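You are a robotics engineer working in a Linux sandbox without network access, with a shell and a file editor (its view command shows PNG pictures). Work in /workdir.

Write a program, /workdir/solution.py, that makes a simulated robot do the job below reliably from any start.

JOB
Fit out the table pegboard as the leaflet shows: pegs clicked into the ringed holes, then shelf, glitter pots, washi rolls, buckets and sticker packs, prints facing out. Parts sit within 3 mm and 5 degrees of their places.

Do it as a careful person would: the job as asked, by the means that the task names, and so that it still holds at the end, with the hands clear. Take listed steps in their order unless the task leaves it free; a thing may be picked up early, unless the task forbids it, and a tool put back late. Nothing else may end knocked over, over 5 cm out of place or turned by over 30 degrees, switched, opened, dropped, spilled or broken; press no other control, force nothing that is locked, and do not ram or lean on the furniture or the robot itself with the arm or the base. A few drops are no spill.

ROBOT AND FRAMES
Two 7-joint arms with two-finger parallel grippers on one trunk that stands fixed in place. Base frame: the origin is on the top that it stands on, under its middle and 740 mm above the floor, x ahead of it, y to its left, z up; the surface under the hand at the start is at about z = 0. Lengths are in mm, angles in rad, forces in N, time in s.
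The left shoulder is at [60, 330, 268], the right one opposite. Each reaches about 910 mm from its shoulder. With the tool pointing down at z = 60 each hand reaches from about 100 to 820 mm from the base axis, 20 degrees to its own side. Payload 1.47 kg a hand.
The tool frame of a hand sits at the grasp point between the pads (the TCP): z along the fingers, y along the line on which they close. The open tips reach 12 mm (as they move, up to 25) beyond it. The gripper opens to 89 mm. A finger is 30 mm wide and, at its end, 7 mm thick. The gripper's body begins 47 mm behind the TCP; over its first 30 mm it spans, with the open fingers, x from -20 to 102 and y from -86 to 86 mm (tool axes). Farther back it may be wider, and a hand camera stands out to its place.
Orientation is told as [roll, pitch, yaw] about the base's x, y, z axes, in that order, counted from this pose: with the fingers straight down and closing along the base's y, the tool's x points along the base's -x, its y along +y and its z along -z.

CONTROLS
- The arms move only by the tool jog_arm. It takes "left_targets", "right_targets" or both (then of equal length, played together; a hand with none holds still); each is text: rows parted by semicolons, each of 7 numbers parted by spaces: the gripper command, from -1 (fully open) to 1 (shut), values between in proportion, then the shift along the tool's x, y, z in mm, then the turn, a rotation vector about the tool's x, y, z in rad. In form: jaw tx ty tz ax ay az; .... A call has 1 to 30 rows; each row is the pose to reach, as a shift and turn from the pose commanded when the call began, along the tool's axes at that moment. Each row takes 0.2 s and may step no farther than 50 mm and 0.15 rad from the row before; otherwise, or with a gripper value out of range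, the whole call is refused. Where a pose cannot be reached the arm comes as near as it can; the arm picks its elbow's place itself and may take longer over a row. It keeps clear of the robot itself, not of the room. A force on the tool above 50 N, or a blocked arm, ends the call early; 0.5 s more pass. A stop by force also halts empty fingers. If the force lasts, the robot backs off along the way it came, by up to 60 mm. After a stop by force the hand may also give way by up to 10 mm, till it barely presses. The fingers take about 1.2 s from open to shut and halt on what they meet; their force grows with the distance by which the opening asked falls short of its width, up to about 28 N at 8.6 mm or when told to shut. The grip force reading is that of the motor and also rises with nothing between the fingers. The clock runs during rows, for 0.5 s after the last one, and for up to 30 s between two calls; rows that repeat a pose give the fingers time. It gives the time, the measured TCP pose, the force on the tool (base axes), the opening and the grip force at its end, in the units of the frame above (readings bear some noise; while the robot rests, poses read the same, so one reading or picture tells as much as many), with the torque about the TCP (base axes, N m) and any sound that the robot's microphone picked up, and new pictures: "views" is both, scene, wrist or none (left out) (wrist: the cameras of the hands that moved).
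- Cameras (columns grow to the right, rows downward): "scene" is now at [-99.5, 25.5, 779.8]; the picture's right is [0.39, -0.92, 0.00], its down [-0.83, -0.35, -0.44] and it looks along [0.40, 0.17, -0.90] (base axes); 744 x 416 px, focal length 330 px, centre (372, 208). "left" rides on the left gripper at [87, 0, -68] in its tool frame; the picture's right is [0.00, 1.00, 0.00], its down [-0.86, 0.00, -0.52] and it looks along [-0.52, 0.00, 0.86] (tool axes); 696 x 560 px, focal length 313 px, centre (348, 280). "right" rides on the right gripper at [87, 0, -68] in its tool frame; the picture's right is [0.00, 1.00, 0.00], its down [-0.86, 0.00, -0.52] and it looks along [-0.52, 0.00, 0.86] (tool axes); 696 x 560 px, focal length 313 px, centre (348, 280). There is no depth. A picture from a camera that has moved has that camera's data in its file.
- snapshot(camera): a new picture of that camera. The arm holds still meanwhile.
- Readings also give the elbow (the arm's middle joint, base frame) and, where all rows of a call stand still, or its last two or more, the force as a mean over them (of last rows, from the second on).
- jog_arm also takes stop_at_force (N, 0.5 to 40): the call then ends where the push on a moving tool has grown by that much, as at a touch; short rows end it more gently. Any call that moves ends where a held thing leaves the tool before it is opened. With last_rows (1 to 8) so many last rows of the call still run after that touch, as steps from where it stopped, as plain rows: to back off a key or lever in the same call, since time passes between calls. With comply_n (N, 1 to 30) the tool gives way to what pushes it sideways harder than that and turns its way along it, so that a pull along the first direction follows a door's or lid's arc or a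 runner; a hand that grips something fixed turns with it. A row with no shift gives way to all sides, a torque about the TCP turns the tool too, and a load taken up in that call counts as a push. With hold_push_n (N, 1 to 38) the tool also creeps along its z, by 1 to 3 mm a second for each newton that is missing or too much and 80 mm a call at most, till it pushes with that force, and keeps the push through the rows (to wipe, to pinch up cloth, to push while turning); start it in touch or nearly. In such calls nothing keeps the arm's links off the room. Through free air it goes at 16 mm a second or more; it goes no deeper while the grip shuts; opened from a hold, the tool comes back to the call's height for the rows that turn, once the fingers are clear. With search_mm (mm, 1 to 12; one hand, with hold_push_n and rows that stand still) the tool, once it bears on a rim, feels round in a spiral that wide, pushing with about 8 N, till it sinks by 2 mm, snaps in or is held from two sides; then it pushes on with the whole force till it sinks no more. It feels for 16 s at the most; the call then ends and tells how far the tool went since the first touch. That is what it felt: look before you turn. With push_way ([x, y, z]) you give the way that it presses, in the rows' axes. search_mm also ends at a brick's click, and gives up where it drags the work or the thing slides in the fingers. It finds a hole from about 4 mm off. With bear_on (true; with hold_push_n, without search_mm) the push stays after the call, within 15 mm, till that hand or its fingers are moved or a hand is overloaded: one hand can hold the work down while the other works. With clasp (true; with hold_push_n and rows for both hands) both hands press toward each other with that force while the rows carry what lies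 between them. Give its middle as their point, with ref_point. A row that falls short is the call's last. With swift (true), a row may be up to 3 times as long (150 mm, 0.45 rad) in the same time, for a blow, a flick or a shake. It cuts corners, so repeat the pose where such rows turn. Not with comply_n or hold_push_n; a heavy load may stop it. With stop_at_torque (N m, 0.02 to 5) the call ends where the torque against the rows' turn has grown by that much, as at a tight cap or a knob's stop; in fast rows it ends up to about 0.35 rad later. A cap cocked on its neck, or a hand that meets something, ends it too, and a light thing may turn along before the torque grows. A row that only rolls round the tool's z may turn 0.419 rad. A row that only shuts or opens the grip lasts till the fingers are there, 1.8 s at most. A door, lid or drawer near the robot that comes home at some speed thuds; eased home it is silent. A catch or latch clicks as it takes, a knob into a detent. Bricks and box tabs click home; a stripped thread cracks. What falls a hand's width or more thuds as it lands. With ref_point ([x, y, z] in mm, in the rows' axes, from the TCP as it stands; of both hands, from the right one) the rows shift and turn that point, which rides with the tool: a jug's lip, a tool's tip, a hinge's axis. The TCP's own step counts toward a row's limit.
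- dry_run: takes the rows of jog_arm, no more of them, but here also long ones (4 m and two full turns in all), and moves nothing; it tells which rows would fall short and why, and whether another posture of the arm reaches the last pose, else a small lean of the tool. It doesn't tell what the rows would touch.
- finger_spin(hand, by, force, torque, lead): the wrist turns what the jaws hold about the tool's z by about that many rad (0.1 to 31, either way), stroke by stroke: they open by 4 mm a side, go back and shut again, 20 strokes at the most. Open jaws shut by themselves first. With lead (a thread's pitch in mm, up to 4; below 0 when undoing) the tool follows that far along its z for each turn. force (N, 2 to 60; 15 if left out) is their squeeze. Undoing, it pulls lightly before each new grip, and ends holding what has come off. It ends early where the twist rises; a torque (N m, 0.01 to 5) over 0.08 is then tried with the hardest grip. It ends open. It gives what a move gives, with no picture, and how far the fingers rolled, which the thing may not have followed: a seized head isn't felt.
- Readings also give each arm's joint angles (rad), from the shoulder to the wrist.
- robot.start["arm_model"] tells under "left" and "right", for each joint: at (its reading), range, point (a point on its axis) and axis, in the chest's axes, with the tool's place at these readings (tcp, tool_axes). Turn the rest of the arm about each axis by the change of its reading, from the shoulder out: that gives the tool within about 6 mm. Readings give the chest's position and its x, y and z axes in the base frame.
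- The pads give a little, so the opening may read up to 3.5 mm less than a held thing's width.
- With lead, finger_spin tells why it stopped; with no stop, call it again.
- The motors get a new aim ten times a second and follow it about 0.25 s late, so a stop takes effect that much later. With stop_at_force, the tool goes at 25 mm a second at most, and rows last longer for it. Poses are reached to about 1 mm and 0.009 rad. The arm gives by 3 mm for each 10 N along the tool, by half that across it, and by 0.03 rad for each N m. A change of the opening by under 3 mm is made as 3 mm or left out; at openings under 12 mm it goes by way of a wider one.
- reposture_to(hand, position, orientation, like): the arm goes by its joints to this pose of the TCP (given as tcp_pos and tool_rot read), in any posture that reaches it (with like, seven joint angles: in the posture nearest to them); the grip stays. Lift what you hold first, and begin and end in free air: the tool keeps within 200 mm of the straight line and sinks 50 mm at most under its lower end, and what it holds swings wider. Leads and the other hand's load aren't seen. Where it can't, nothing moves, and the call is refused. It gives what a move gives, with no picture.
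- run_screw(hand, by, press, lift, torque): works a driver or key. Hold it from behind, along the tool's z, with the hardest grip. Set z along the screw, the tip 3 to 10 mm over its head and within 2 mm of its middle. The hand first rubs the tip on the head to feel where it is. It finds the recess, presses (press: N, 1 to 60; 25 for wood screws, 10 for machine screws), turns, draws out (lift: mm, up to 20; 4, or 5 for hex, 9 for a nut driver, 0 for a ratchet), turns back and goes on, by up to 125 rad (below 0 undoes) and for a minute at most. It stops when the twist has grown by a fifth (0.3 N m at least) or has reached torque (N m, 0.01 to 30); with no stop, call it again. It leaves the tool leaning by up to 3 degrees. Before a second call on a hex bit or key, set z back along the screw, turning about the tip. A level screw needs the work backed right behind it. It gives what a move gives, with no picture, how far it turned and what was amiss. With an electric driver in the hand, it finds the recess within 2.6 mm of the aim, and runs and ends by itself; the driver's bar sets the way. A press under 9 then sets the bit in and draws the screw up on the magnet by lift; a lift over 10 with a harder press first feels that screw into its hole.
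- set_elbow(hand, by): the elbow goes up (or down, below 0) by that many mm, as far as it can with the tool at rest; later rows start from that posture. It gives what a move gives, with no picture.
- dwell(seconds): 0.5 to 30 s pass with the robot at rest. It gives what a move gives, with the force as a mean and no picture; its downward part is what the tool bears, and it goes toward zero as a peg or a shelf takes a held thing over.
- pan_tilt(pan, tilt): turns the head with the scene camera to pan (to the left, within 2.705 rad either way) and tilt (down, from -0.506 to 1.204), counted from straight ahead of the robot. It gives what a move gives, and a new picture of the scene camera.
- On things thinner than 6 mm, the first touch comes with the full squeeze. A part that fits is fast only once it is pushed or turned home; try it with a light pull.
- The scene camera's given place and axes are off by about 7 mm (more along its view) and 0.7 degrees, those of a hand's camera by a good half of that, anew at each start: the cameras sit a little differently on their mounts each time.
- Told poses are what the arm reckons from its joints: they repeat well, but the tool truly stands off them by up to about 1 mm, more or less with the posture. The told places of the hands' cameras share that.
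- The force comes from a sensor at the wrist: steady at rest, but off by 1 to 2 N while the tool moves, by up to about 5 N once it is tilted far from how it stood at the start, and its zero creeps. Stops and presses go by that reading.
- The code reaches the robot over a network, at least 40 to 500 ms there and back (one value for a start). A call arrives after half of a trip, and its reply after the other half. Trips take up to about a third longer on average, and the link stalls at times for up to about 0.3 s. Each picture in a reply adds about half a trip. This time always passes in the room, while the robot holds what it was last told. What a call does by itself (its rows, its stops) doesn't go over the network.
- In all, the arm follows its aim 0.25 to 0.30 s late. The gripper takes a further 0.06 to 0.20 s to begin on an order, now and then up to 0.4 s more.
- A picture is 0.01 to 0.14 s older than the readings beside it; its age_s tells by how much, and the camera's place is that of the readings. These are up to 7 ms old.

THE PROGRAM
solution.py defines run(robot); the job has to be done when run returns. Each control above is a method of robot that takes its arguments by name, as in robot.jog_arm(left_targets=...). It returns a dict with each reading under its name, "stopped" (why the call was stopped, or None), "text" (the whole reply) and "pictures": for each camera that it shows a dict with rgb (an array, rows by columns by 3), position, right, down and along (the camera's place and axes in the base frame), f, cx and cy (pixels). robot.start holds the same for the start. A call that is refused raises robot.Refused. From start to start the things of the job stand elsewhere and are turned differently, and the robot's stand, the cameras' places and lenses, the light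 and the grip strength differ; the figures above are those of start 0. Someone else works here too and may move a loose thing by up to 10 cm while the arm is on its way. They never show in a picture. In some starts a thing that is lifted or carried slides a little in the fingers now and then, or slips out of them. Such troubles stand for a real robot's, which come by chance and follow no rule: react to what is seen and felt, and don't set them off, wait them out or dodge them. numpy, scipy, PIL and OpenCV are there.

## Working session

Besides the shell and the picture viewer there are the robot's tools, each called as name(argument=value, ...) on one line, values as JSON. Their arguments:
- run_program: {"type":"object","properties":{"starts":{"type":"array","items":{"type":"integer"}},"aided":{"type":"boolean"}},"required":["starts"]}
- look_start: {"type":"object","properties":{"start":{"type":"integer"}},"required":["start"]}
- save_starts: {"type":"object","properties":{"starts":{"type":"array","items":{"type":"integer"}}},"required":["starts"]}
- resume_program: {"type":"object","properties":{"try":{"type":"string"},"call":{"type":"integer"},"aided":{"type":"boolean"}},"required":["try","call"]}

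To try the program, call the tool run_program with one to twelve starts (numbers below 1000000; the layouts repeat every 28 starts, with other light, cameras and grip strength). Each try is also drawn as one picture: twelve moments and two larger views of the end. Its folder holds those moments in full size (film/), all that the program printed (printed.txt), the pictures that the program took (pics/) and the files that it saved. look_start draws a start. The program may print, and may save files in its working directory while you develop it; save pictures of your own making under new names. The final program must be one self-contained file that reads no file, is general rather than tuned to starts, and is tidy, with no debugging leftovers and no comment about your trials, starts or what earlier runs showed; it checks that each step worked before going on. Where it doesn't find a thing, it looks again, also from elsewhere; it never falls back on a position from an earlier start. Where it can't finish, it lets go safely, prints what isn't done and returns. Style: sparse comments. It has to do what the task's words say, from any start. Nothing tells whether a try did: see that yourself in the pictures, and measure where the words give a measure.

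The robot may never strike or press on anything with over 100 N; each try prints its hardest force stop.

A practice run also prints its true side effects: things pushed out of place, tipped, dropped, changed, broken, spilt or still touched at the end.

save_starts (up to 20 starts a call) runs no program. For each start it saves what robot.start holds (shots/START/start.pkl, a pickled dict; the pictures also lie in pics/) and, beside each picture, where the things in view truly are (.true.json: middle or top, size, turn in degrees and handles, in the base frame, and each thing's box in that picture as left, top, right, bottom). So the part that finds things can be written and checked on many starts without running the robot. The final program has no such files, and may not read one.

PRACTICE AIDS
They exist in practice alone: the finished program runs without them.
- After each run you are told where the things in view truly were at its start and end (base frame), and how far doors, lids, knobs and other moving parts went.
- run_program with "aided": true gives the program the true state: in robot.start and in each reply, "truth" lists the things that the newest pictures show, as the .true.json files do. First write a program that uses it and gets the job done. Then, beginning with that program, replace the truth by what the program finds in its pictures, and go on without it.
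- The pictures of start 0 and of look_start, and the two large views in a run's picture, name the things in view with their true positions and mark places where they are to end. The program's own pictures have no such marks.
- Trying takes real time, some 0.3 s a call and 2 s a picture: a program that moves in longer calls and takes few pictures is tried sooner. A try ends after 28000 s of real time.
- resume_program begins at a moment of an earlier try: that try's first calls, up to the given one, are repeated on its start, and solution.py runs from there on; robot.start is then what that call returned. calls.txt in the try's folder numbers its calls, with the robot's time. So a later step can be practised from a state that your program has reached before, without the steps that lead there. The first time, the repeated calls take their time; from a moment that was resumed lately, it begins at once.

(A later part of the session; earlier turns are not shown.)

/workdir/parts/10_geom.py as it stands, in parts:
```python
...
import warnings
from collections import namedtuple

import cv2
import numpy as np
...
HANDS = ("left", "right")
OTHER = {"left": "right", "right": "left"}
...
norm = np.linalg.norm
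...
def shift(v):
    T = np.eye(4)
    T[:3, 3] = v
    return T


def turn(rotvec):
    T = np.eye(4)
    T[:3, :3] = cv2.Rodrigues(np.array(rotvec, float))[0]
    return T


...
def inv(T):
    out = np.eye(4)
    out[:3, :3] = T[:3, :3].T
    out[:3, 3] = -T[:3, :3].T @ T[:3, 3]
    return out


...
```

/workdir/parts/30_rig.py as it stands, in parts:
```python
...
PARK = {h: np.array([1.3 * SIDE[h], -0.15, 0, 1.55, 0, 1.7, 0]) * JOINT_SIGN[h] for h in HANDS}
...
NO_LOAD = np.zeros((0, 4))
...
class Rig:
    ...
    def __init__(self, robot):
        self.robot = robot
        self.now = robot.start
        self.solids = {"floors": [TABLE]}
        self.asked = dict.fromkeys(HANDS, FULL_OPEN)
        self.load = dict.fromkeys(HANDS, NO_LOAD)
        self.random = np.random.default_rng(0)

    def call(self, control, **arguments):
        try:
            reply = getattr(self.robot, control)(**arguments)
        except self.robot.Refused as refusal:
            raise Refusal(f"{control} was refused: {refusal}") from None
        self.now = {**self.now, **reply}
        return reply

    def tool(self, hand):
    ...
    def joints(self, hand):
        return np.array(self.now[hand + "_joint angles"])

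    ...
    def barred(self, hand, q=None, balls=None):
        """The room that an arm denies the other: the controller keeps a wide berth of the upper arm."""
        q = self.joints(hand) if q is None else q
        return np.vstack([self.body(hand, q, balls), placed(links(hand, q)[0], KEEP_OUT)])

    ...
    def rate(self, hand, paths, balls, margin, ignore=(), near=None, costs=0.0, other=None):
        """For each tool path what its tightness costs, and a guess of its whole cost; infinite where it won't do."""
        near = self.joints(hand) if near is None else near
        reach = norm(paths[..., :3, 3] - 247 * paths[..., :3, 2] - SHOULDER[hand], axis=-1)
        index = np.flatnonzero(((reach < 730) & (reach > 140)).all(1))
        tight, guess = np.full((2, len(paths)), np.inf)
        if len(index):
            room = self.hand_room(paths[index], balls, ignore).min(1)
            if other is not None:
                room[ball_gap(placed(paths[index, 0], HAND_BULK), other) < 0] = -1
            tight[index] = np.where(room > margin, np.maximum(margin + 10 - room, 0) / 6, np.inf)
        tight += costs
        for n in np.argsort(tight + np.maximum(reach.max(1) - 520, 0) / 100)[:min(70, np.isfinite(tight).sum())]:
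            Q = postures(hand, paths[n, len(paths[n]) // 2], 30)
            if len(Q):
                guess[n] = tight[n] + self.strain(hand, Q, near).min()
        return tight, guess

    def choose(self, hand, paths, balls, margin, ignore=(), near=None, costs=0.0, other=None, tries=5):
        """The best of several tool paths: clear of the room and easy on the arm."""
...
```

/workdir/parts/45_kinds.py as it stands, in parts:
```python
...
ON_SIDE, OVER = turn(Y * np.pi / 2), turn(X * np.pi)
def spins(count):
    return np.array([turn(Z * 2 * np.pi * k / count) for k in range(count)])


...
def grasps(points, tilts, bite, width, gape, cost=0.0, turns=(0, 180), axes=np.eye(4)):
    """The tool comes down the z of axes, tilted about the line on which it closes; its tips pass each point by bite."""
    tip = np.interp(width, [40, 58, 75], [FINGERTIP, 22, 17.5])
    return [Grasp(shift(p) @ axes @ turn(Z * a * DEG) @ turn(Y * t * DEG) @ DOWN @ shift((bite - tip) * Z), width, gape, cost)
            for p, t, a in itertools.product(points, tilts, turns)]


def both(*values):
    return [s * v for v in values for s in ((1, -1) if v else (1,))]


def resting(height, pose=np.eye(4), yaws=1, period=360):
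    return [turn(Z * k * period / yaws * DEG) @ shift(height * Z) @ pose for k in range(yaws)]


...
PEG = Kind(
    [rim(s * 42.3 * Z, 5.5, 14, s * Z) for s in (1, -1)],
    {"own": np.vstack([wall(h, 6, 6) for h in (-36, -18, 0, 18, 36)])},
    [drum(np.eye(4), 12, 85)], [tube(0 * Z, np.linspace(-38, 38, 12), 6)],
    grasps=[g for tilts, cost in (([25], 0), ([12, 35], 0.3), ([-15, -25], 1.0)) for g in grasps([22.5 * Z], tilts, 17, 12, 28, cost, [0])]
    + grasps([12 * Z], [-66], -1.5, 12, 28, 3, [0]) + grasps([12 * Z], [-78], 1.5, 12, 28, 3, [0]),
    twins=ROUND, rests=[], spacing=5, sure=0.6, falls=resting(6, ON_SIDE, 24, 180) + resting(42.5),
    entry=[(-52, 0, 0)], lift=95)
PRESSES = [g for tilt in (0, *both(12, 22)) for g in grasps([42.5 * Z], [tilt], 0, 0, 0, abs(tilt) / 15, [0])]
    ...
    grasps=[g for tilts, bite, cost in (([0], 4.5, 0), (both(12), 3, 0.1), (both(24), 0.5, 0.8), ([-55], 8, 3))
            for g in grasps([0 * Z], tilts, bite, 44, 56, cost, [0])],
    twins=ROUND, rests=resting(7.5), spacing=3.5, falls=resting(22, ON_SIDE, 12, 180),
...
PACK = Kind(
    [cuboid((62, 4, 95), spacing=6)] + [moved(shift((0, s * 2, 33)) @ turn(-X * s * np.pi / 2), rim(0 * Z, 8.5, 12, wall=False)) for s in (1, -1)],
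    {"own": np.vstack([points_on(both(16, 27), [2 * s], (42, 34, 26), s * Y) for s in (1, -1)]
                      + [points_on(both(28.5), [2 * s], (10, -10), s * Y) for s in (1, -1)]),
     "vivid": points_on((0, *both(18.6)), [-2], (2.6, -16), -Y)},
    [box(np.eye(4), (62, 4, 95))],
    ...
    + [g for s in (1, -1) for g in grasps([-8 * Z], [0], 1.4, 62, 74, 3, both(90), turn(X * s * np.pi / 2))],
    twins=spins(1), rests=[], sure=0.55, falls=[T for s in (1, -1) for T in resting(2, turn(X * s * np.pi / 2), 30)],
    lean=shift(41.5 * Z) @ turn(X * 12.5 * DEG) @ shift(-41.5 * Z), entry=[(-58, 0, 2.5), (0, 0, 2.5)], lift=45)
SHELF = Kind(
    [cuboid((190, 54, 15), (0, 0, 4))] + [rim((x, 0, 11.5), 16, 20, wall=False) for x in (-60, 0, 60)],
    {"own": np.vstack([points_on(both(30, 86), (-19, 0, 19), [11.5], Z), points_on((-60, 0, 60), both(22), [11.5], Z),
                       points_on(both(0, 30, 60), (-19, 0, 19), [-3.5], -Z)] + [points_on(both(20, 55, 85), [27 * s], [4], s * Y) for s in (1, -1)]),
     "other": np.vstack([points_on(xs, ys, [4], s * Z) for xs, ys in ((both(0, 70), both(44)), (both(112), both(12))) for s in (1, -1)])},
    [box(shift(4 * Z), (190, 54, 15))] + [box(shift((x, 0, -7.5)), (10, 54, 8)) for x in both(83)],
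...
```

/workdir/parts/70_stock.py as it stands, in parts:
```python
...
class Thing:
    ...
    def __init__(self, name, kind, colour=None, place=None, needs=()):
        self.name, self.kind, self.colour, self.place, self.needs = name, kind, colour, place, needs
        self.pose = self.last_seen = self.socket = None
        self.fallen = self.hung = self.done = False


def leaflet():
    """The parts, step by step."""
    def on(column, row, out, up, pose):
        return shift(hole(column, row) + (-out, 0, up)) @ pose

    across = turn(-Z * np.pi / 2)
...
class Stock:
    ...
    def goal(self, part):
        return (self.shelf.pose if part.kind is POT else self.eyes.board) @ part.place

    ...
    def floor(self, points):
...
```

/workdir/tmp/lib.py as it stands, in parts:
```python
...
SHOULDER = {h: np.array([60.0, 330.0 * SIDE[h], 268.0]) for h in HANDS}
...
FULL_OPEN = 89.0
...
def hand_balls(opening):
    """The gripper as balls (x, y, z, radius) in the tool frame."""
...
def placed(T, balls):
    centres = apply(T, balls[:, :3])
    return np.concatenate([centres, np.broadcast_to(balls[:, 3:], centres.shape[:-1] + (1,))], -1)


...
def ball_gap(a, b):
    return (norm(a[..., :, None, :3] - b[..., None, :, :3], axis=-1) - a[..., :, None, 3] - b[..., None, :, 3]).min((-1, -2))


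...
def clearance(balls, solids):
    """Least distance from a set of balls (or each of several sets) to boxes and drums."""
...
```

```bash
cd /workdir && grep -h -A3 '^>>> .* pack t' runs/023*/log.txt >/dev/null; grep -h '>>>' runs/023*/log.txt | grep -A2 'pack t' | grep lifted | cut -c1-60; grep -h 'heard' runs/023*/log.txt | grep -o "heard[^]]*" | sort | uniq -c
cat > parts/80_plan.py <<'E'



# ---------------------------------------------------------------- choosing hands and grasps

Plan = namedtuple("Plan", "cost hand grasp move")
Meeting = namedtuple("Meeting", "cost give take grasp")
APPROACH, WITHDRAW, MARGIN = 75.0, 70.0, 0.8
MEETING_POSES = np.array([shift((x, y, 240)) @ spin @ T for x in (300, 370) for y in both(0, 90) for spin in spins(12)
                          for T in (np.eye(4), OVER, ON_SIDE, inv(ON_SIDE), turn(X * np.pi / 2), turn(-X * np.pi / 2))])


def back(T, distance):
    return T @ shift(-distance * Z)


class Planner:
    """Finds how a part gets from where it is to its place: in one hand, by passing it on, or by setting it down."""

    def __init__(self, rig, stock):
        self.rig, self.stock = rig, stock
        self.failed = []

    def parked(self, hand):
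        return self.rig.barred(hand, self.rig.joints(hand) if self.rig.parked(hand) else PARK[hand], hand_balls(FULL_OPEN))

    def costs(self, hand, paths):
        """Paths like those that failed come last."""
        costs = np.zeros(len(paths))
        for failed_hand, T in self.failed:
            alike = (norm(paths[:, :, :3, 3] - T[:3, 3], axis=2) < 15) & ((paths[:, :, :3, :3] * T[:3, :3]).sum((2, 3)) > 2.85)
            costs += 2.0 * alike.any(1) * (failed_hand == hand)
        return costs

    def pick_paths(self, part, grasp, pose=None):
        pose = part.pose if pose is None else pose
        up = pose[:3, 2] if pose[2, 2] > 0.95 else Z
        return np.array([[back(T, APPROACH), T, shift(up * part.kind.lift) @ T] for T in pose @ part.kind.twins @ grasp.pose])

    def place_paths(self, part, grasp):
        board = self.stock.eyes.board[:3, :3]
        tools = self.stock.goal(part) @ part.kind.lean @ part.kind.twins @ grasp.pose
        return np.array([[shift(board @ offset) @ T for offset in part.kind.entry] + [T, back(T, WITHDRAW)] for T in tools])

    def mend_paths(self, part, grasp):
        """Paths that take hold of a part on the board and raise it, or that press on a peg's end."""
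        places = self.place_paths(part, grasp)
        if part.kind is PEG:
            return places[:, :2]
        tools = part.pose @ part.kind.lean @ part.kind.twins @ grasp.pose
        raised = shift(part.kind.entry[-1][2] * Z)
        return np.array([[back(T, APPROACH), T, raised @ T, *place[-3:]] for T, place in zip(tools, places)])

    def move(self, hand, part, grasp, paths, near=None):
        return self.rig.choose(hand, paths, hand_balls(grasp.gape), MARGIN, [part.name], near, self.costs(hand, paths), self.parked(OTHER[hand]))

    def ranked(self, part, paths_of, ways):
        """Of some (cost, hand, grasp), those whose paths may do, the likeliest first."""
        rated = []
        for cost, hand, grasp in ways:
            paths = paths_of(part, grasp)
            guess = self.rig.rate(hand, paths, hand_balls(grasp.gape), MARGIN, [part.name], costs=self.costs(hand, paths))[1].min()
            rated.append((cost + guess, hand, grasp))
        return sorted((way for way in rated if np.isfinite(way[0])), key=lambda way: way[0])

    def plans(self, part, paths_of, ways, count):
        """So many of them that do, each with its move."""
        plans = (Plan(cost, hand, grasp, self.move(hand, part, grasp, paths_of(part, grasp))) for cost, hand, grasp in self.ranked(part, paths_of, ways))
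        return itertools.islice((plan for plan in plans if plan.move), count)

    @staticmethod
    def ways(grasps):
        return [(grasp.cost, hand, grasp) for hand in HANDS for grasp in grasps]

    def placers(self, part):
        return self.ranked(part, self.place_paths, self.ways(part.kind.grasps))

    def placing(self, hand, part, grasp, near=None):
        return self.move(hand, part, grasp, self.place_paths(part, grasp), near)

    def mending(self, part):
        plans = self.plans(part, self.mend_paths, self.ways(PRESSES if part.kind is PEG else part.kind.grasps), 4)
        return min(plans, key=lambda plan: plan.move.cost + plan.grasp.cost, default=None)

    def direct(self, part, pose, placers):
        best = None
        for guess, hand, grasp, pick in self.plans(part, partial(self.pick_paths, pose=pose), placers, 12):
            if best and guess > best.cost - 0.3:
                break
            place = self.placing(hand, part, grasp, pick.last)
            if place and (best is None or pick.cost + place.cost + grasp.cost < best.cost):
                best = Plan(pick.cost + place.cost + grasp.cost, hand, grasp, pick)
        return best

    def meeting(self, hand, part, grasp, placers):
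        """Where and how the other hand can take the part over."""
        rig, taker, pairs = self.rig, OTHER[hand], []

        def swept(T, grasp):
            return [placed(back(T, d), hand_balls(grasp.gape if d else grasp.width)) for d in (0, 0.1, 28, 60)]

        held = swept(grasp.pose, grasp)
        for cost, _, wanted in (way for way in placers if way[1] == taker):
            for T in part.kind.twins @ wanted.pose:
                taking = swept(T, wanted)
                room = min(ball_gap(np.vstack(held), taking[0]), ball_gap(held[0], np.vstack(taking)))
                if room > 4:
                    pairs.append((cost + max(14 - room, 0) / 5, wanted._replace(pose=T)))
        holding = np.vstack([hand_balls(grasp.gape), placed(inv(grasp.pose), part.kind.load)])
        for cost, wanted in sorted(pairs, key=lambda pair: pair[0])[:6]:
            tools = {hand: MEETING_POSES @ grasp.pose, taker: MEETING_POSES @ wanted.pose}
            awkward = sum(norm(T[:, :3, 3] - 247 * T[:, :3, 2] - SHOULDER[h], axis=1) / 200 + 2 * np.maximum(T[:, 2, 2] + 0.2, 0) for h, T in tools.items())
            easy = np.argsort(awkward + 0.8 * (MEETING_POSES[:, 2, 2] < 0.9))[:60]
            gives = np.array([[T, back(T, WITHDRAW)] for T in tools[hand][easy]])
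            takes = np.array([[back(T, APPROACH), T] for T in tools[taker][easy]])
            guess = (rig.rate(hand, gives, holding, 25, [part.name], costs=self.costs(hand, gives))[1]
                     + rig.rate(taker, takes, hand_balls(wanted.gape), 25, [part.name], costs=self.costs(taker, takes))[1])
            for n in np.argsort(guess)[:min(4, np.isfinite(guess).sum())]:
                give = rig.choose(hand, gives[n:n + 1], holding, 25, [part.name], other=self.parked(taker))
                take = give and rig.choose(taker, takes[n:n + 1], hand_balls(wanted.gape), 25, [part.name],
                                           other=rig.barred(hand, give.first, NO_LOAD))
                if take and self.placing(taker, part, wanted, take.last):
                    return Meeting(cost + give.cost + take.cost, give, take, wanted)
        return None

    def onward(self, part, pose, placers):
        """A pick from which the part goes to its place without being set down."""
        plan = self.direct(part, pose, placers)
        if plan or not part.may_pass():
            return plan
        takers = {hand for _, hand, _ in placers}
        givers = [way for way in self.ways(part.kind.grasps) if OTHER[way[1]] in takers]
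        plans = self.plans(part, partial(self.pick_paths, pose=pose), givers, 8)
        return next((plan for plan in plans if self.meeting(plan.hand, part, plan.grasp, placers)), None)

    def staging(self, hand, part, grasp, placers=None):
        """A move that sets the part down on a free spot; with placers, on one from which it can go on."""
        stock, kind = self.stock, part.kind
        spots = stock.spots(30)
        spots = spots[(spots[:, 0] > 150) & (spots[:, 0] < stock.eyes.board[0, 3] - 130)]
        spots[:, 2] = stock.floor(spots)
        poses = np.array([shift(spot) @ rest for spot in spots for rest in kind.stands])
        room = clearance(placed(poses, kind.load), self.rig.room(("floors", part.name)))
        far = np.max([norm(poses[:, :2, 3] - SHOULDER[h][:2], axis=1) for h in HANDS], 0)
        order = np.argsort(far / 100 + np.maximum(55 - room, 0) / 12 + 1e3 * (room < 14))[:(room >= 14).sum()]
        for _ in range(14):
            if not len(order):
                break
            pose = poses[order[0]]
            put = self.move(hand, part, grasp, self.pick_paths(part, grasp, pose)[:, ::-1])
            if put and (placers is None or self.onward(part, pose, placers)):
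                return put
            alike = (norm(poses[order, :3, 3] - pose[:3, 3], axis=1) < 70) & (abs(poses[order, :3, 0] @ pose[:3, 0]) > 0.8)
            order = order[~alike]
        return None

    def fetching(self, part):
        """How to pick the part up."""
        placers = self.placers(part)
        plans = self.plans(part, self.pick_paths, self.ways(part.kind.grasps), 5)
        return placers and (self.onward(part, part.pose, placers)
                            or next((plan for plan in plans if self.staging(plan.hand, part, plan.grasp, placers)), None))
E
python3 - <<'E'
import re
def sub(f,a,b,n=1):
    s=open(f).read(); assert s.count(a)>=1,(f,a); open(f,'w').write(s.replace(a,b) if n==0 else s.replace(a,b,n))
sub('parts/10_geom.py','from collections import namedtuple\n','from collections import namedtuple\nfrom functools import partial\n')
sub('parts/30_rig.py','np.maximum(margin + 10 - room, 0) / 6, np.inf)','np.maximum(margin + 11 - room, 0) / 6 + np.maximum(3 - room, 0), np.inf)')
sub('parts/30_rig.py','''        self.now = {**self.now, **reply}
''','''        self.now = {**self.now, **reply}
        self.clicks += "snap" in str(reply.get("heard"))
''')
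sub('parts/30_rig.py','''        self.random = np.random.default_rng(0)
''','''        self.random = np.random.default_rng(0)
        self.clicks = 0
''')
sub('parts/45_kinds.py','''falls=resting(6, ON_SIDE, 24, 180) + resting(42.5),
''','''falls=resting(6, ON_SIDE, 24, 180) + resting(42.5),
    stands=resting(6, ON_SIDE, 4, 180) + resting(42.5), ''')
sub('parts/45_kinds.py','resting(42.5),     entry','resting(42.5), entry')
sub('parts/45_kinds.py','''            for g in grasps([0 * Z], tilts, bite, 44, 56, cost, [0])],''','''            for g in grasps([0 * Z], tilts, bite, 44, 56, cost, [0])] + grasps([7 * X, -7 * X], [0], 4.5, 44, 56, 0.8, [0]),''')
sub('parts/45_kinds.py','''    twins=spins(1), rests=[], sure=0.55, falls''','''    twins=spins(1), rests=[], sure=0.55, stands=resting(47.5, yaws=4), falls''')
sub('parts/70_stock.py','''        self.fallen = self.hung = self.done = False
''','''        self.fallen = self.hung = self.done = False
        self.misses = self.mends = 0
        self.trouble = "what it rests on is not in place"

    def may_pass(self):
        """Whether it goes from hand to hand rather than by way of the table."""
        return self.kind in (PEG, SHELF, PACK) or self.fallen
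''')
E
sed -n '/^PEG = /,/^PRESSES/p' parts/45_kinds.py; grep -h heard runs/023_start43/calls.txt | head -2 | cut -c1-300; grep -rn "heard" runs/021_start0/printed.txt | head -3 | cut -c1-300
```

```text
>>>   lifted v61 w 4.1 est-true [ 0.8 -1.2 -0.2] yaw -90.0 t
>>>   lifted v77 w 4.0 est-true [-0.4  1.3 -0.7] yaw -90.0 t
>>>   lifted v81 w 4.0 est-true [ 0.2 -0.2  2.7] yaw -90.0 t
>>>   lifted v74 w 4.0 est-true [ 1.4 -0.3  0.4] yaw -86.0 t
>>>   lifted v80 w 3.9 est-true [-0.4 -1.   0.9] yaw -90.0 t
>>>   lifted v81 w 4.0 est-true [0.9 1.2 0.4] yaw -89.0 tilt
>>>   lifted v60 w 3.9 est-true [ 0.6 -0.4 -0.2] yaw -90.0 t
     63 heard: snap'
     59 heard: snap', 'stopped in row 3 (left hand): it sank and bears again, or is held from two sides; the commanded pose is now the measured one'
PEG = Kind(
    [rim(s * 42.3 * Z, 5.5, 14, s * Z) for s in (1, -1)],
    {"own": np.vstack([wall(h, 6, 6) for h in (-36, -18, 0, 18, 36)])},
    [drum(np.eye(4), 12, 85)], [tube(0 * Z, np.linspace(-38, 38, 12), 6)],
    grasps=[g for tilts, cost in (([25], 0), ([12, 35], 0.3), ([-15, -25], 1.0)) for g in grasps([22.5 * Z], tilts, 17, 12, 28, cost, [0])]
    + grasps([12 * Z], [-66], -1.5, 12, 28, 3, [0]) + grasps([12 * Z], [-78], 1.5, 12, 28, 3, [0]),
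    twins=ROUND, rests=[], spacing=5, sure=0.6, falls=resting(6, ON_SIDE, 24, 180) + resting(42.5),
    stands=resting(6, ON_SIDE, 4, 180) + resting(42.5), entry=[(-52, 0, 0)], lift=95)
PRESSES = [g for tilt in (0, *both(12, 22)) for g in grasps([42.5 * Z], [tilt], 0, 0, 0, abs(tilt) / 15, [0])]
43:[-4.6  0.7  0.2] [-9.85, 0.98, 2.71] [-0.09, 0.02, -0.05] 27.8 ['heard: snap']
51:dict_keys(['stopped', 'text', 'time', 'left_tcp_pos', 'left_tool_rot', 'left_contact_force', 'left_wrist_torque', 'left_opening', 'left_grasp_force', 'left_joint angles', 'left_elbow', 'right_tcp_pos', 'right_tool_rot', 'right_contact_force', 'right_wrist_torque', 'right_opening', 'right_grasp_fo
```

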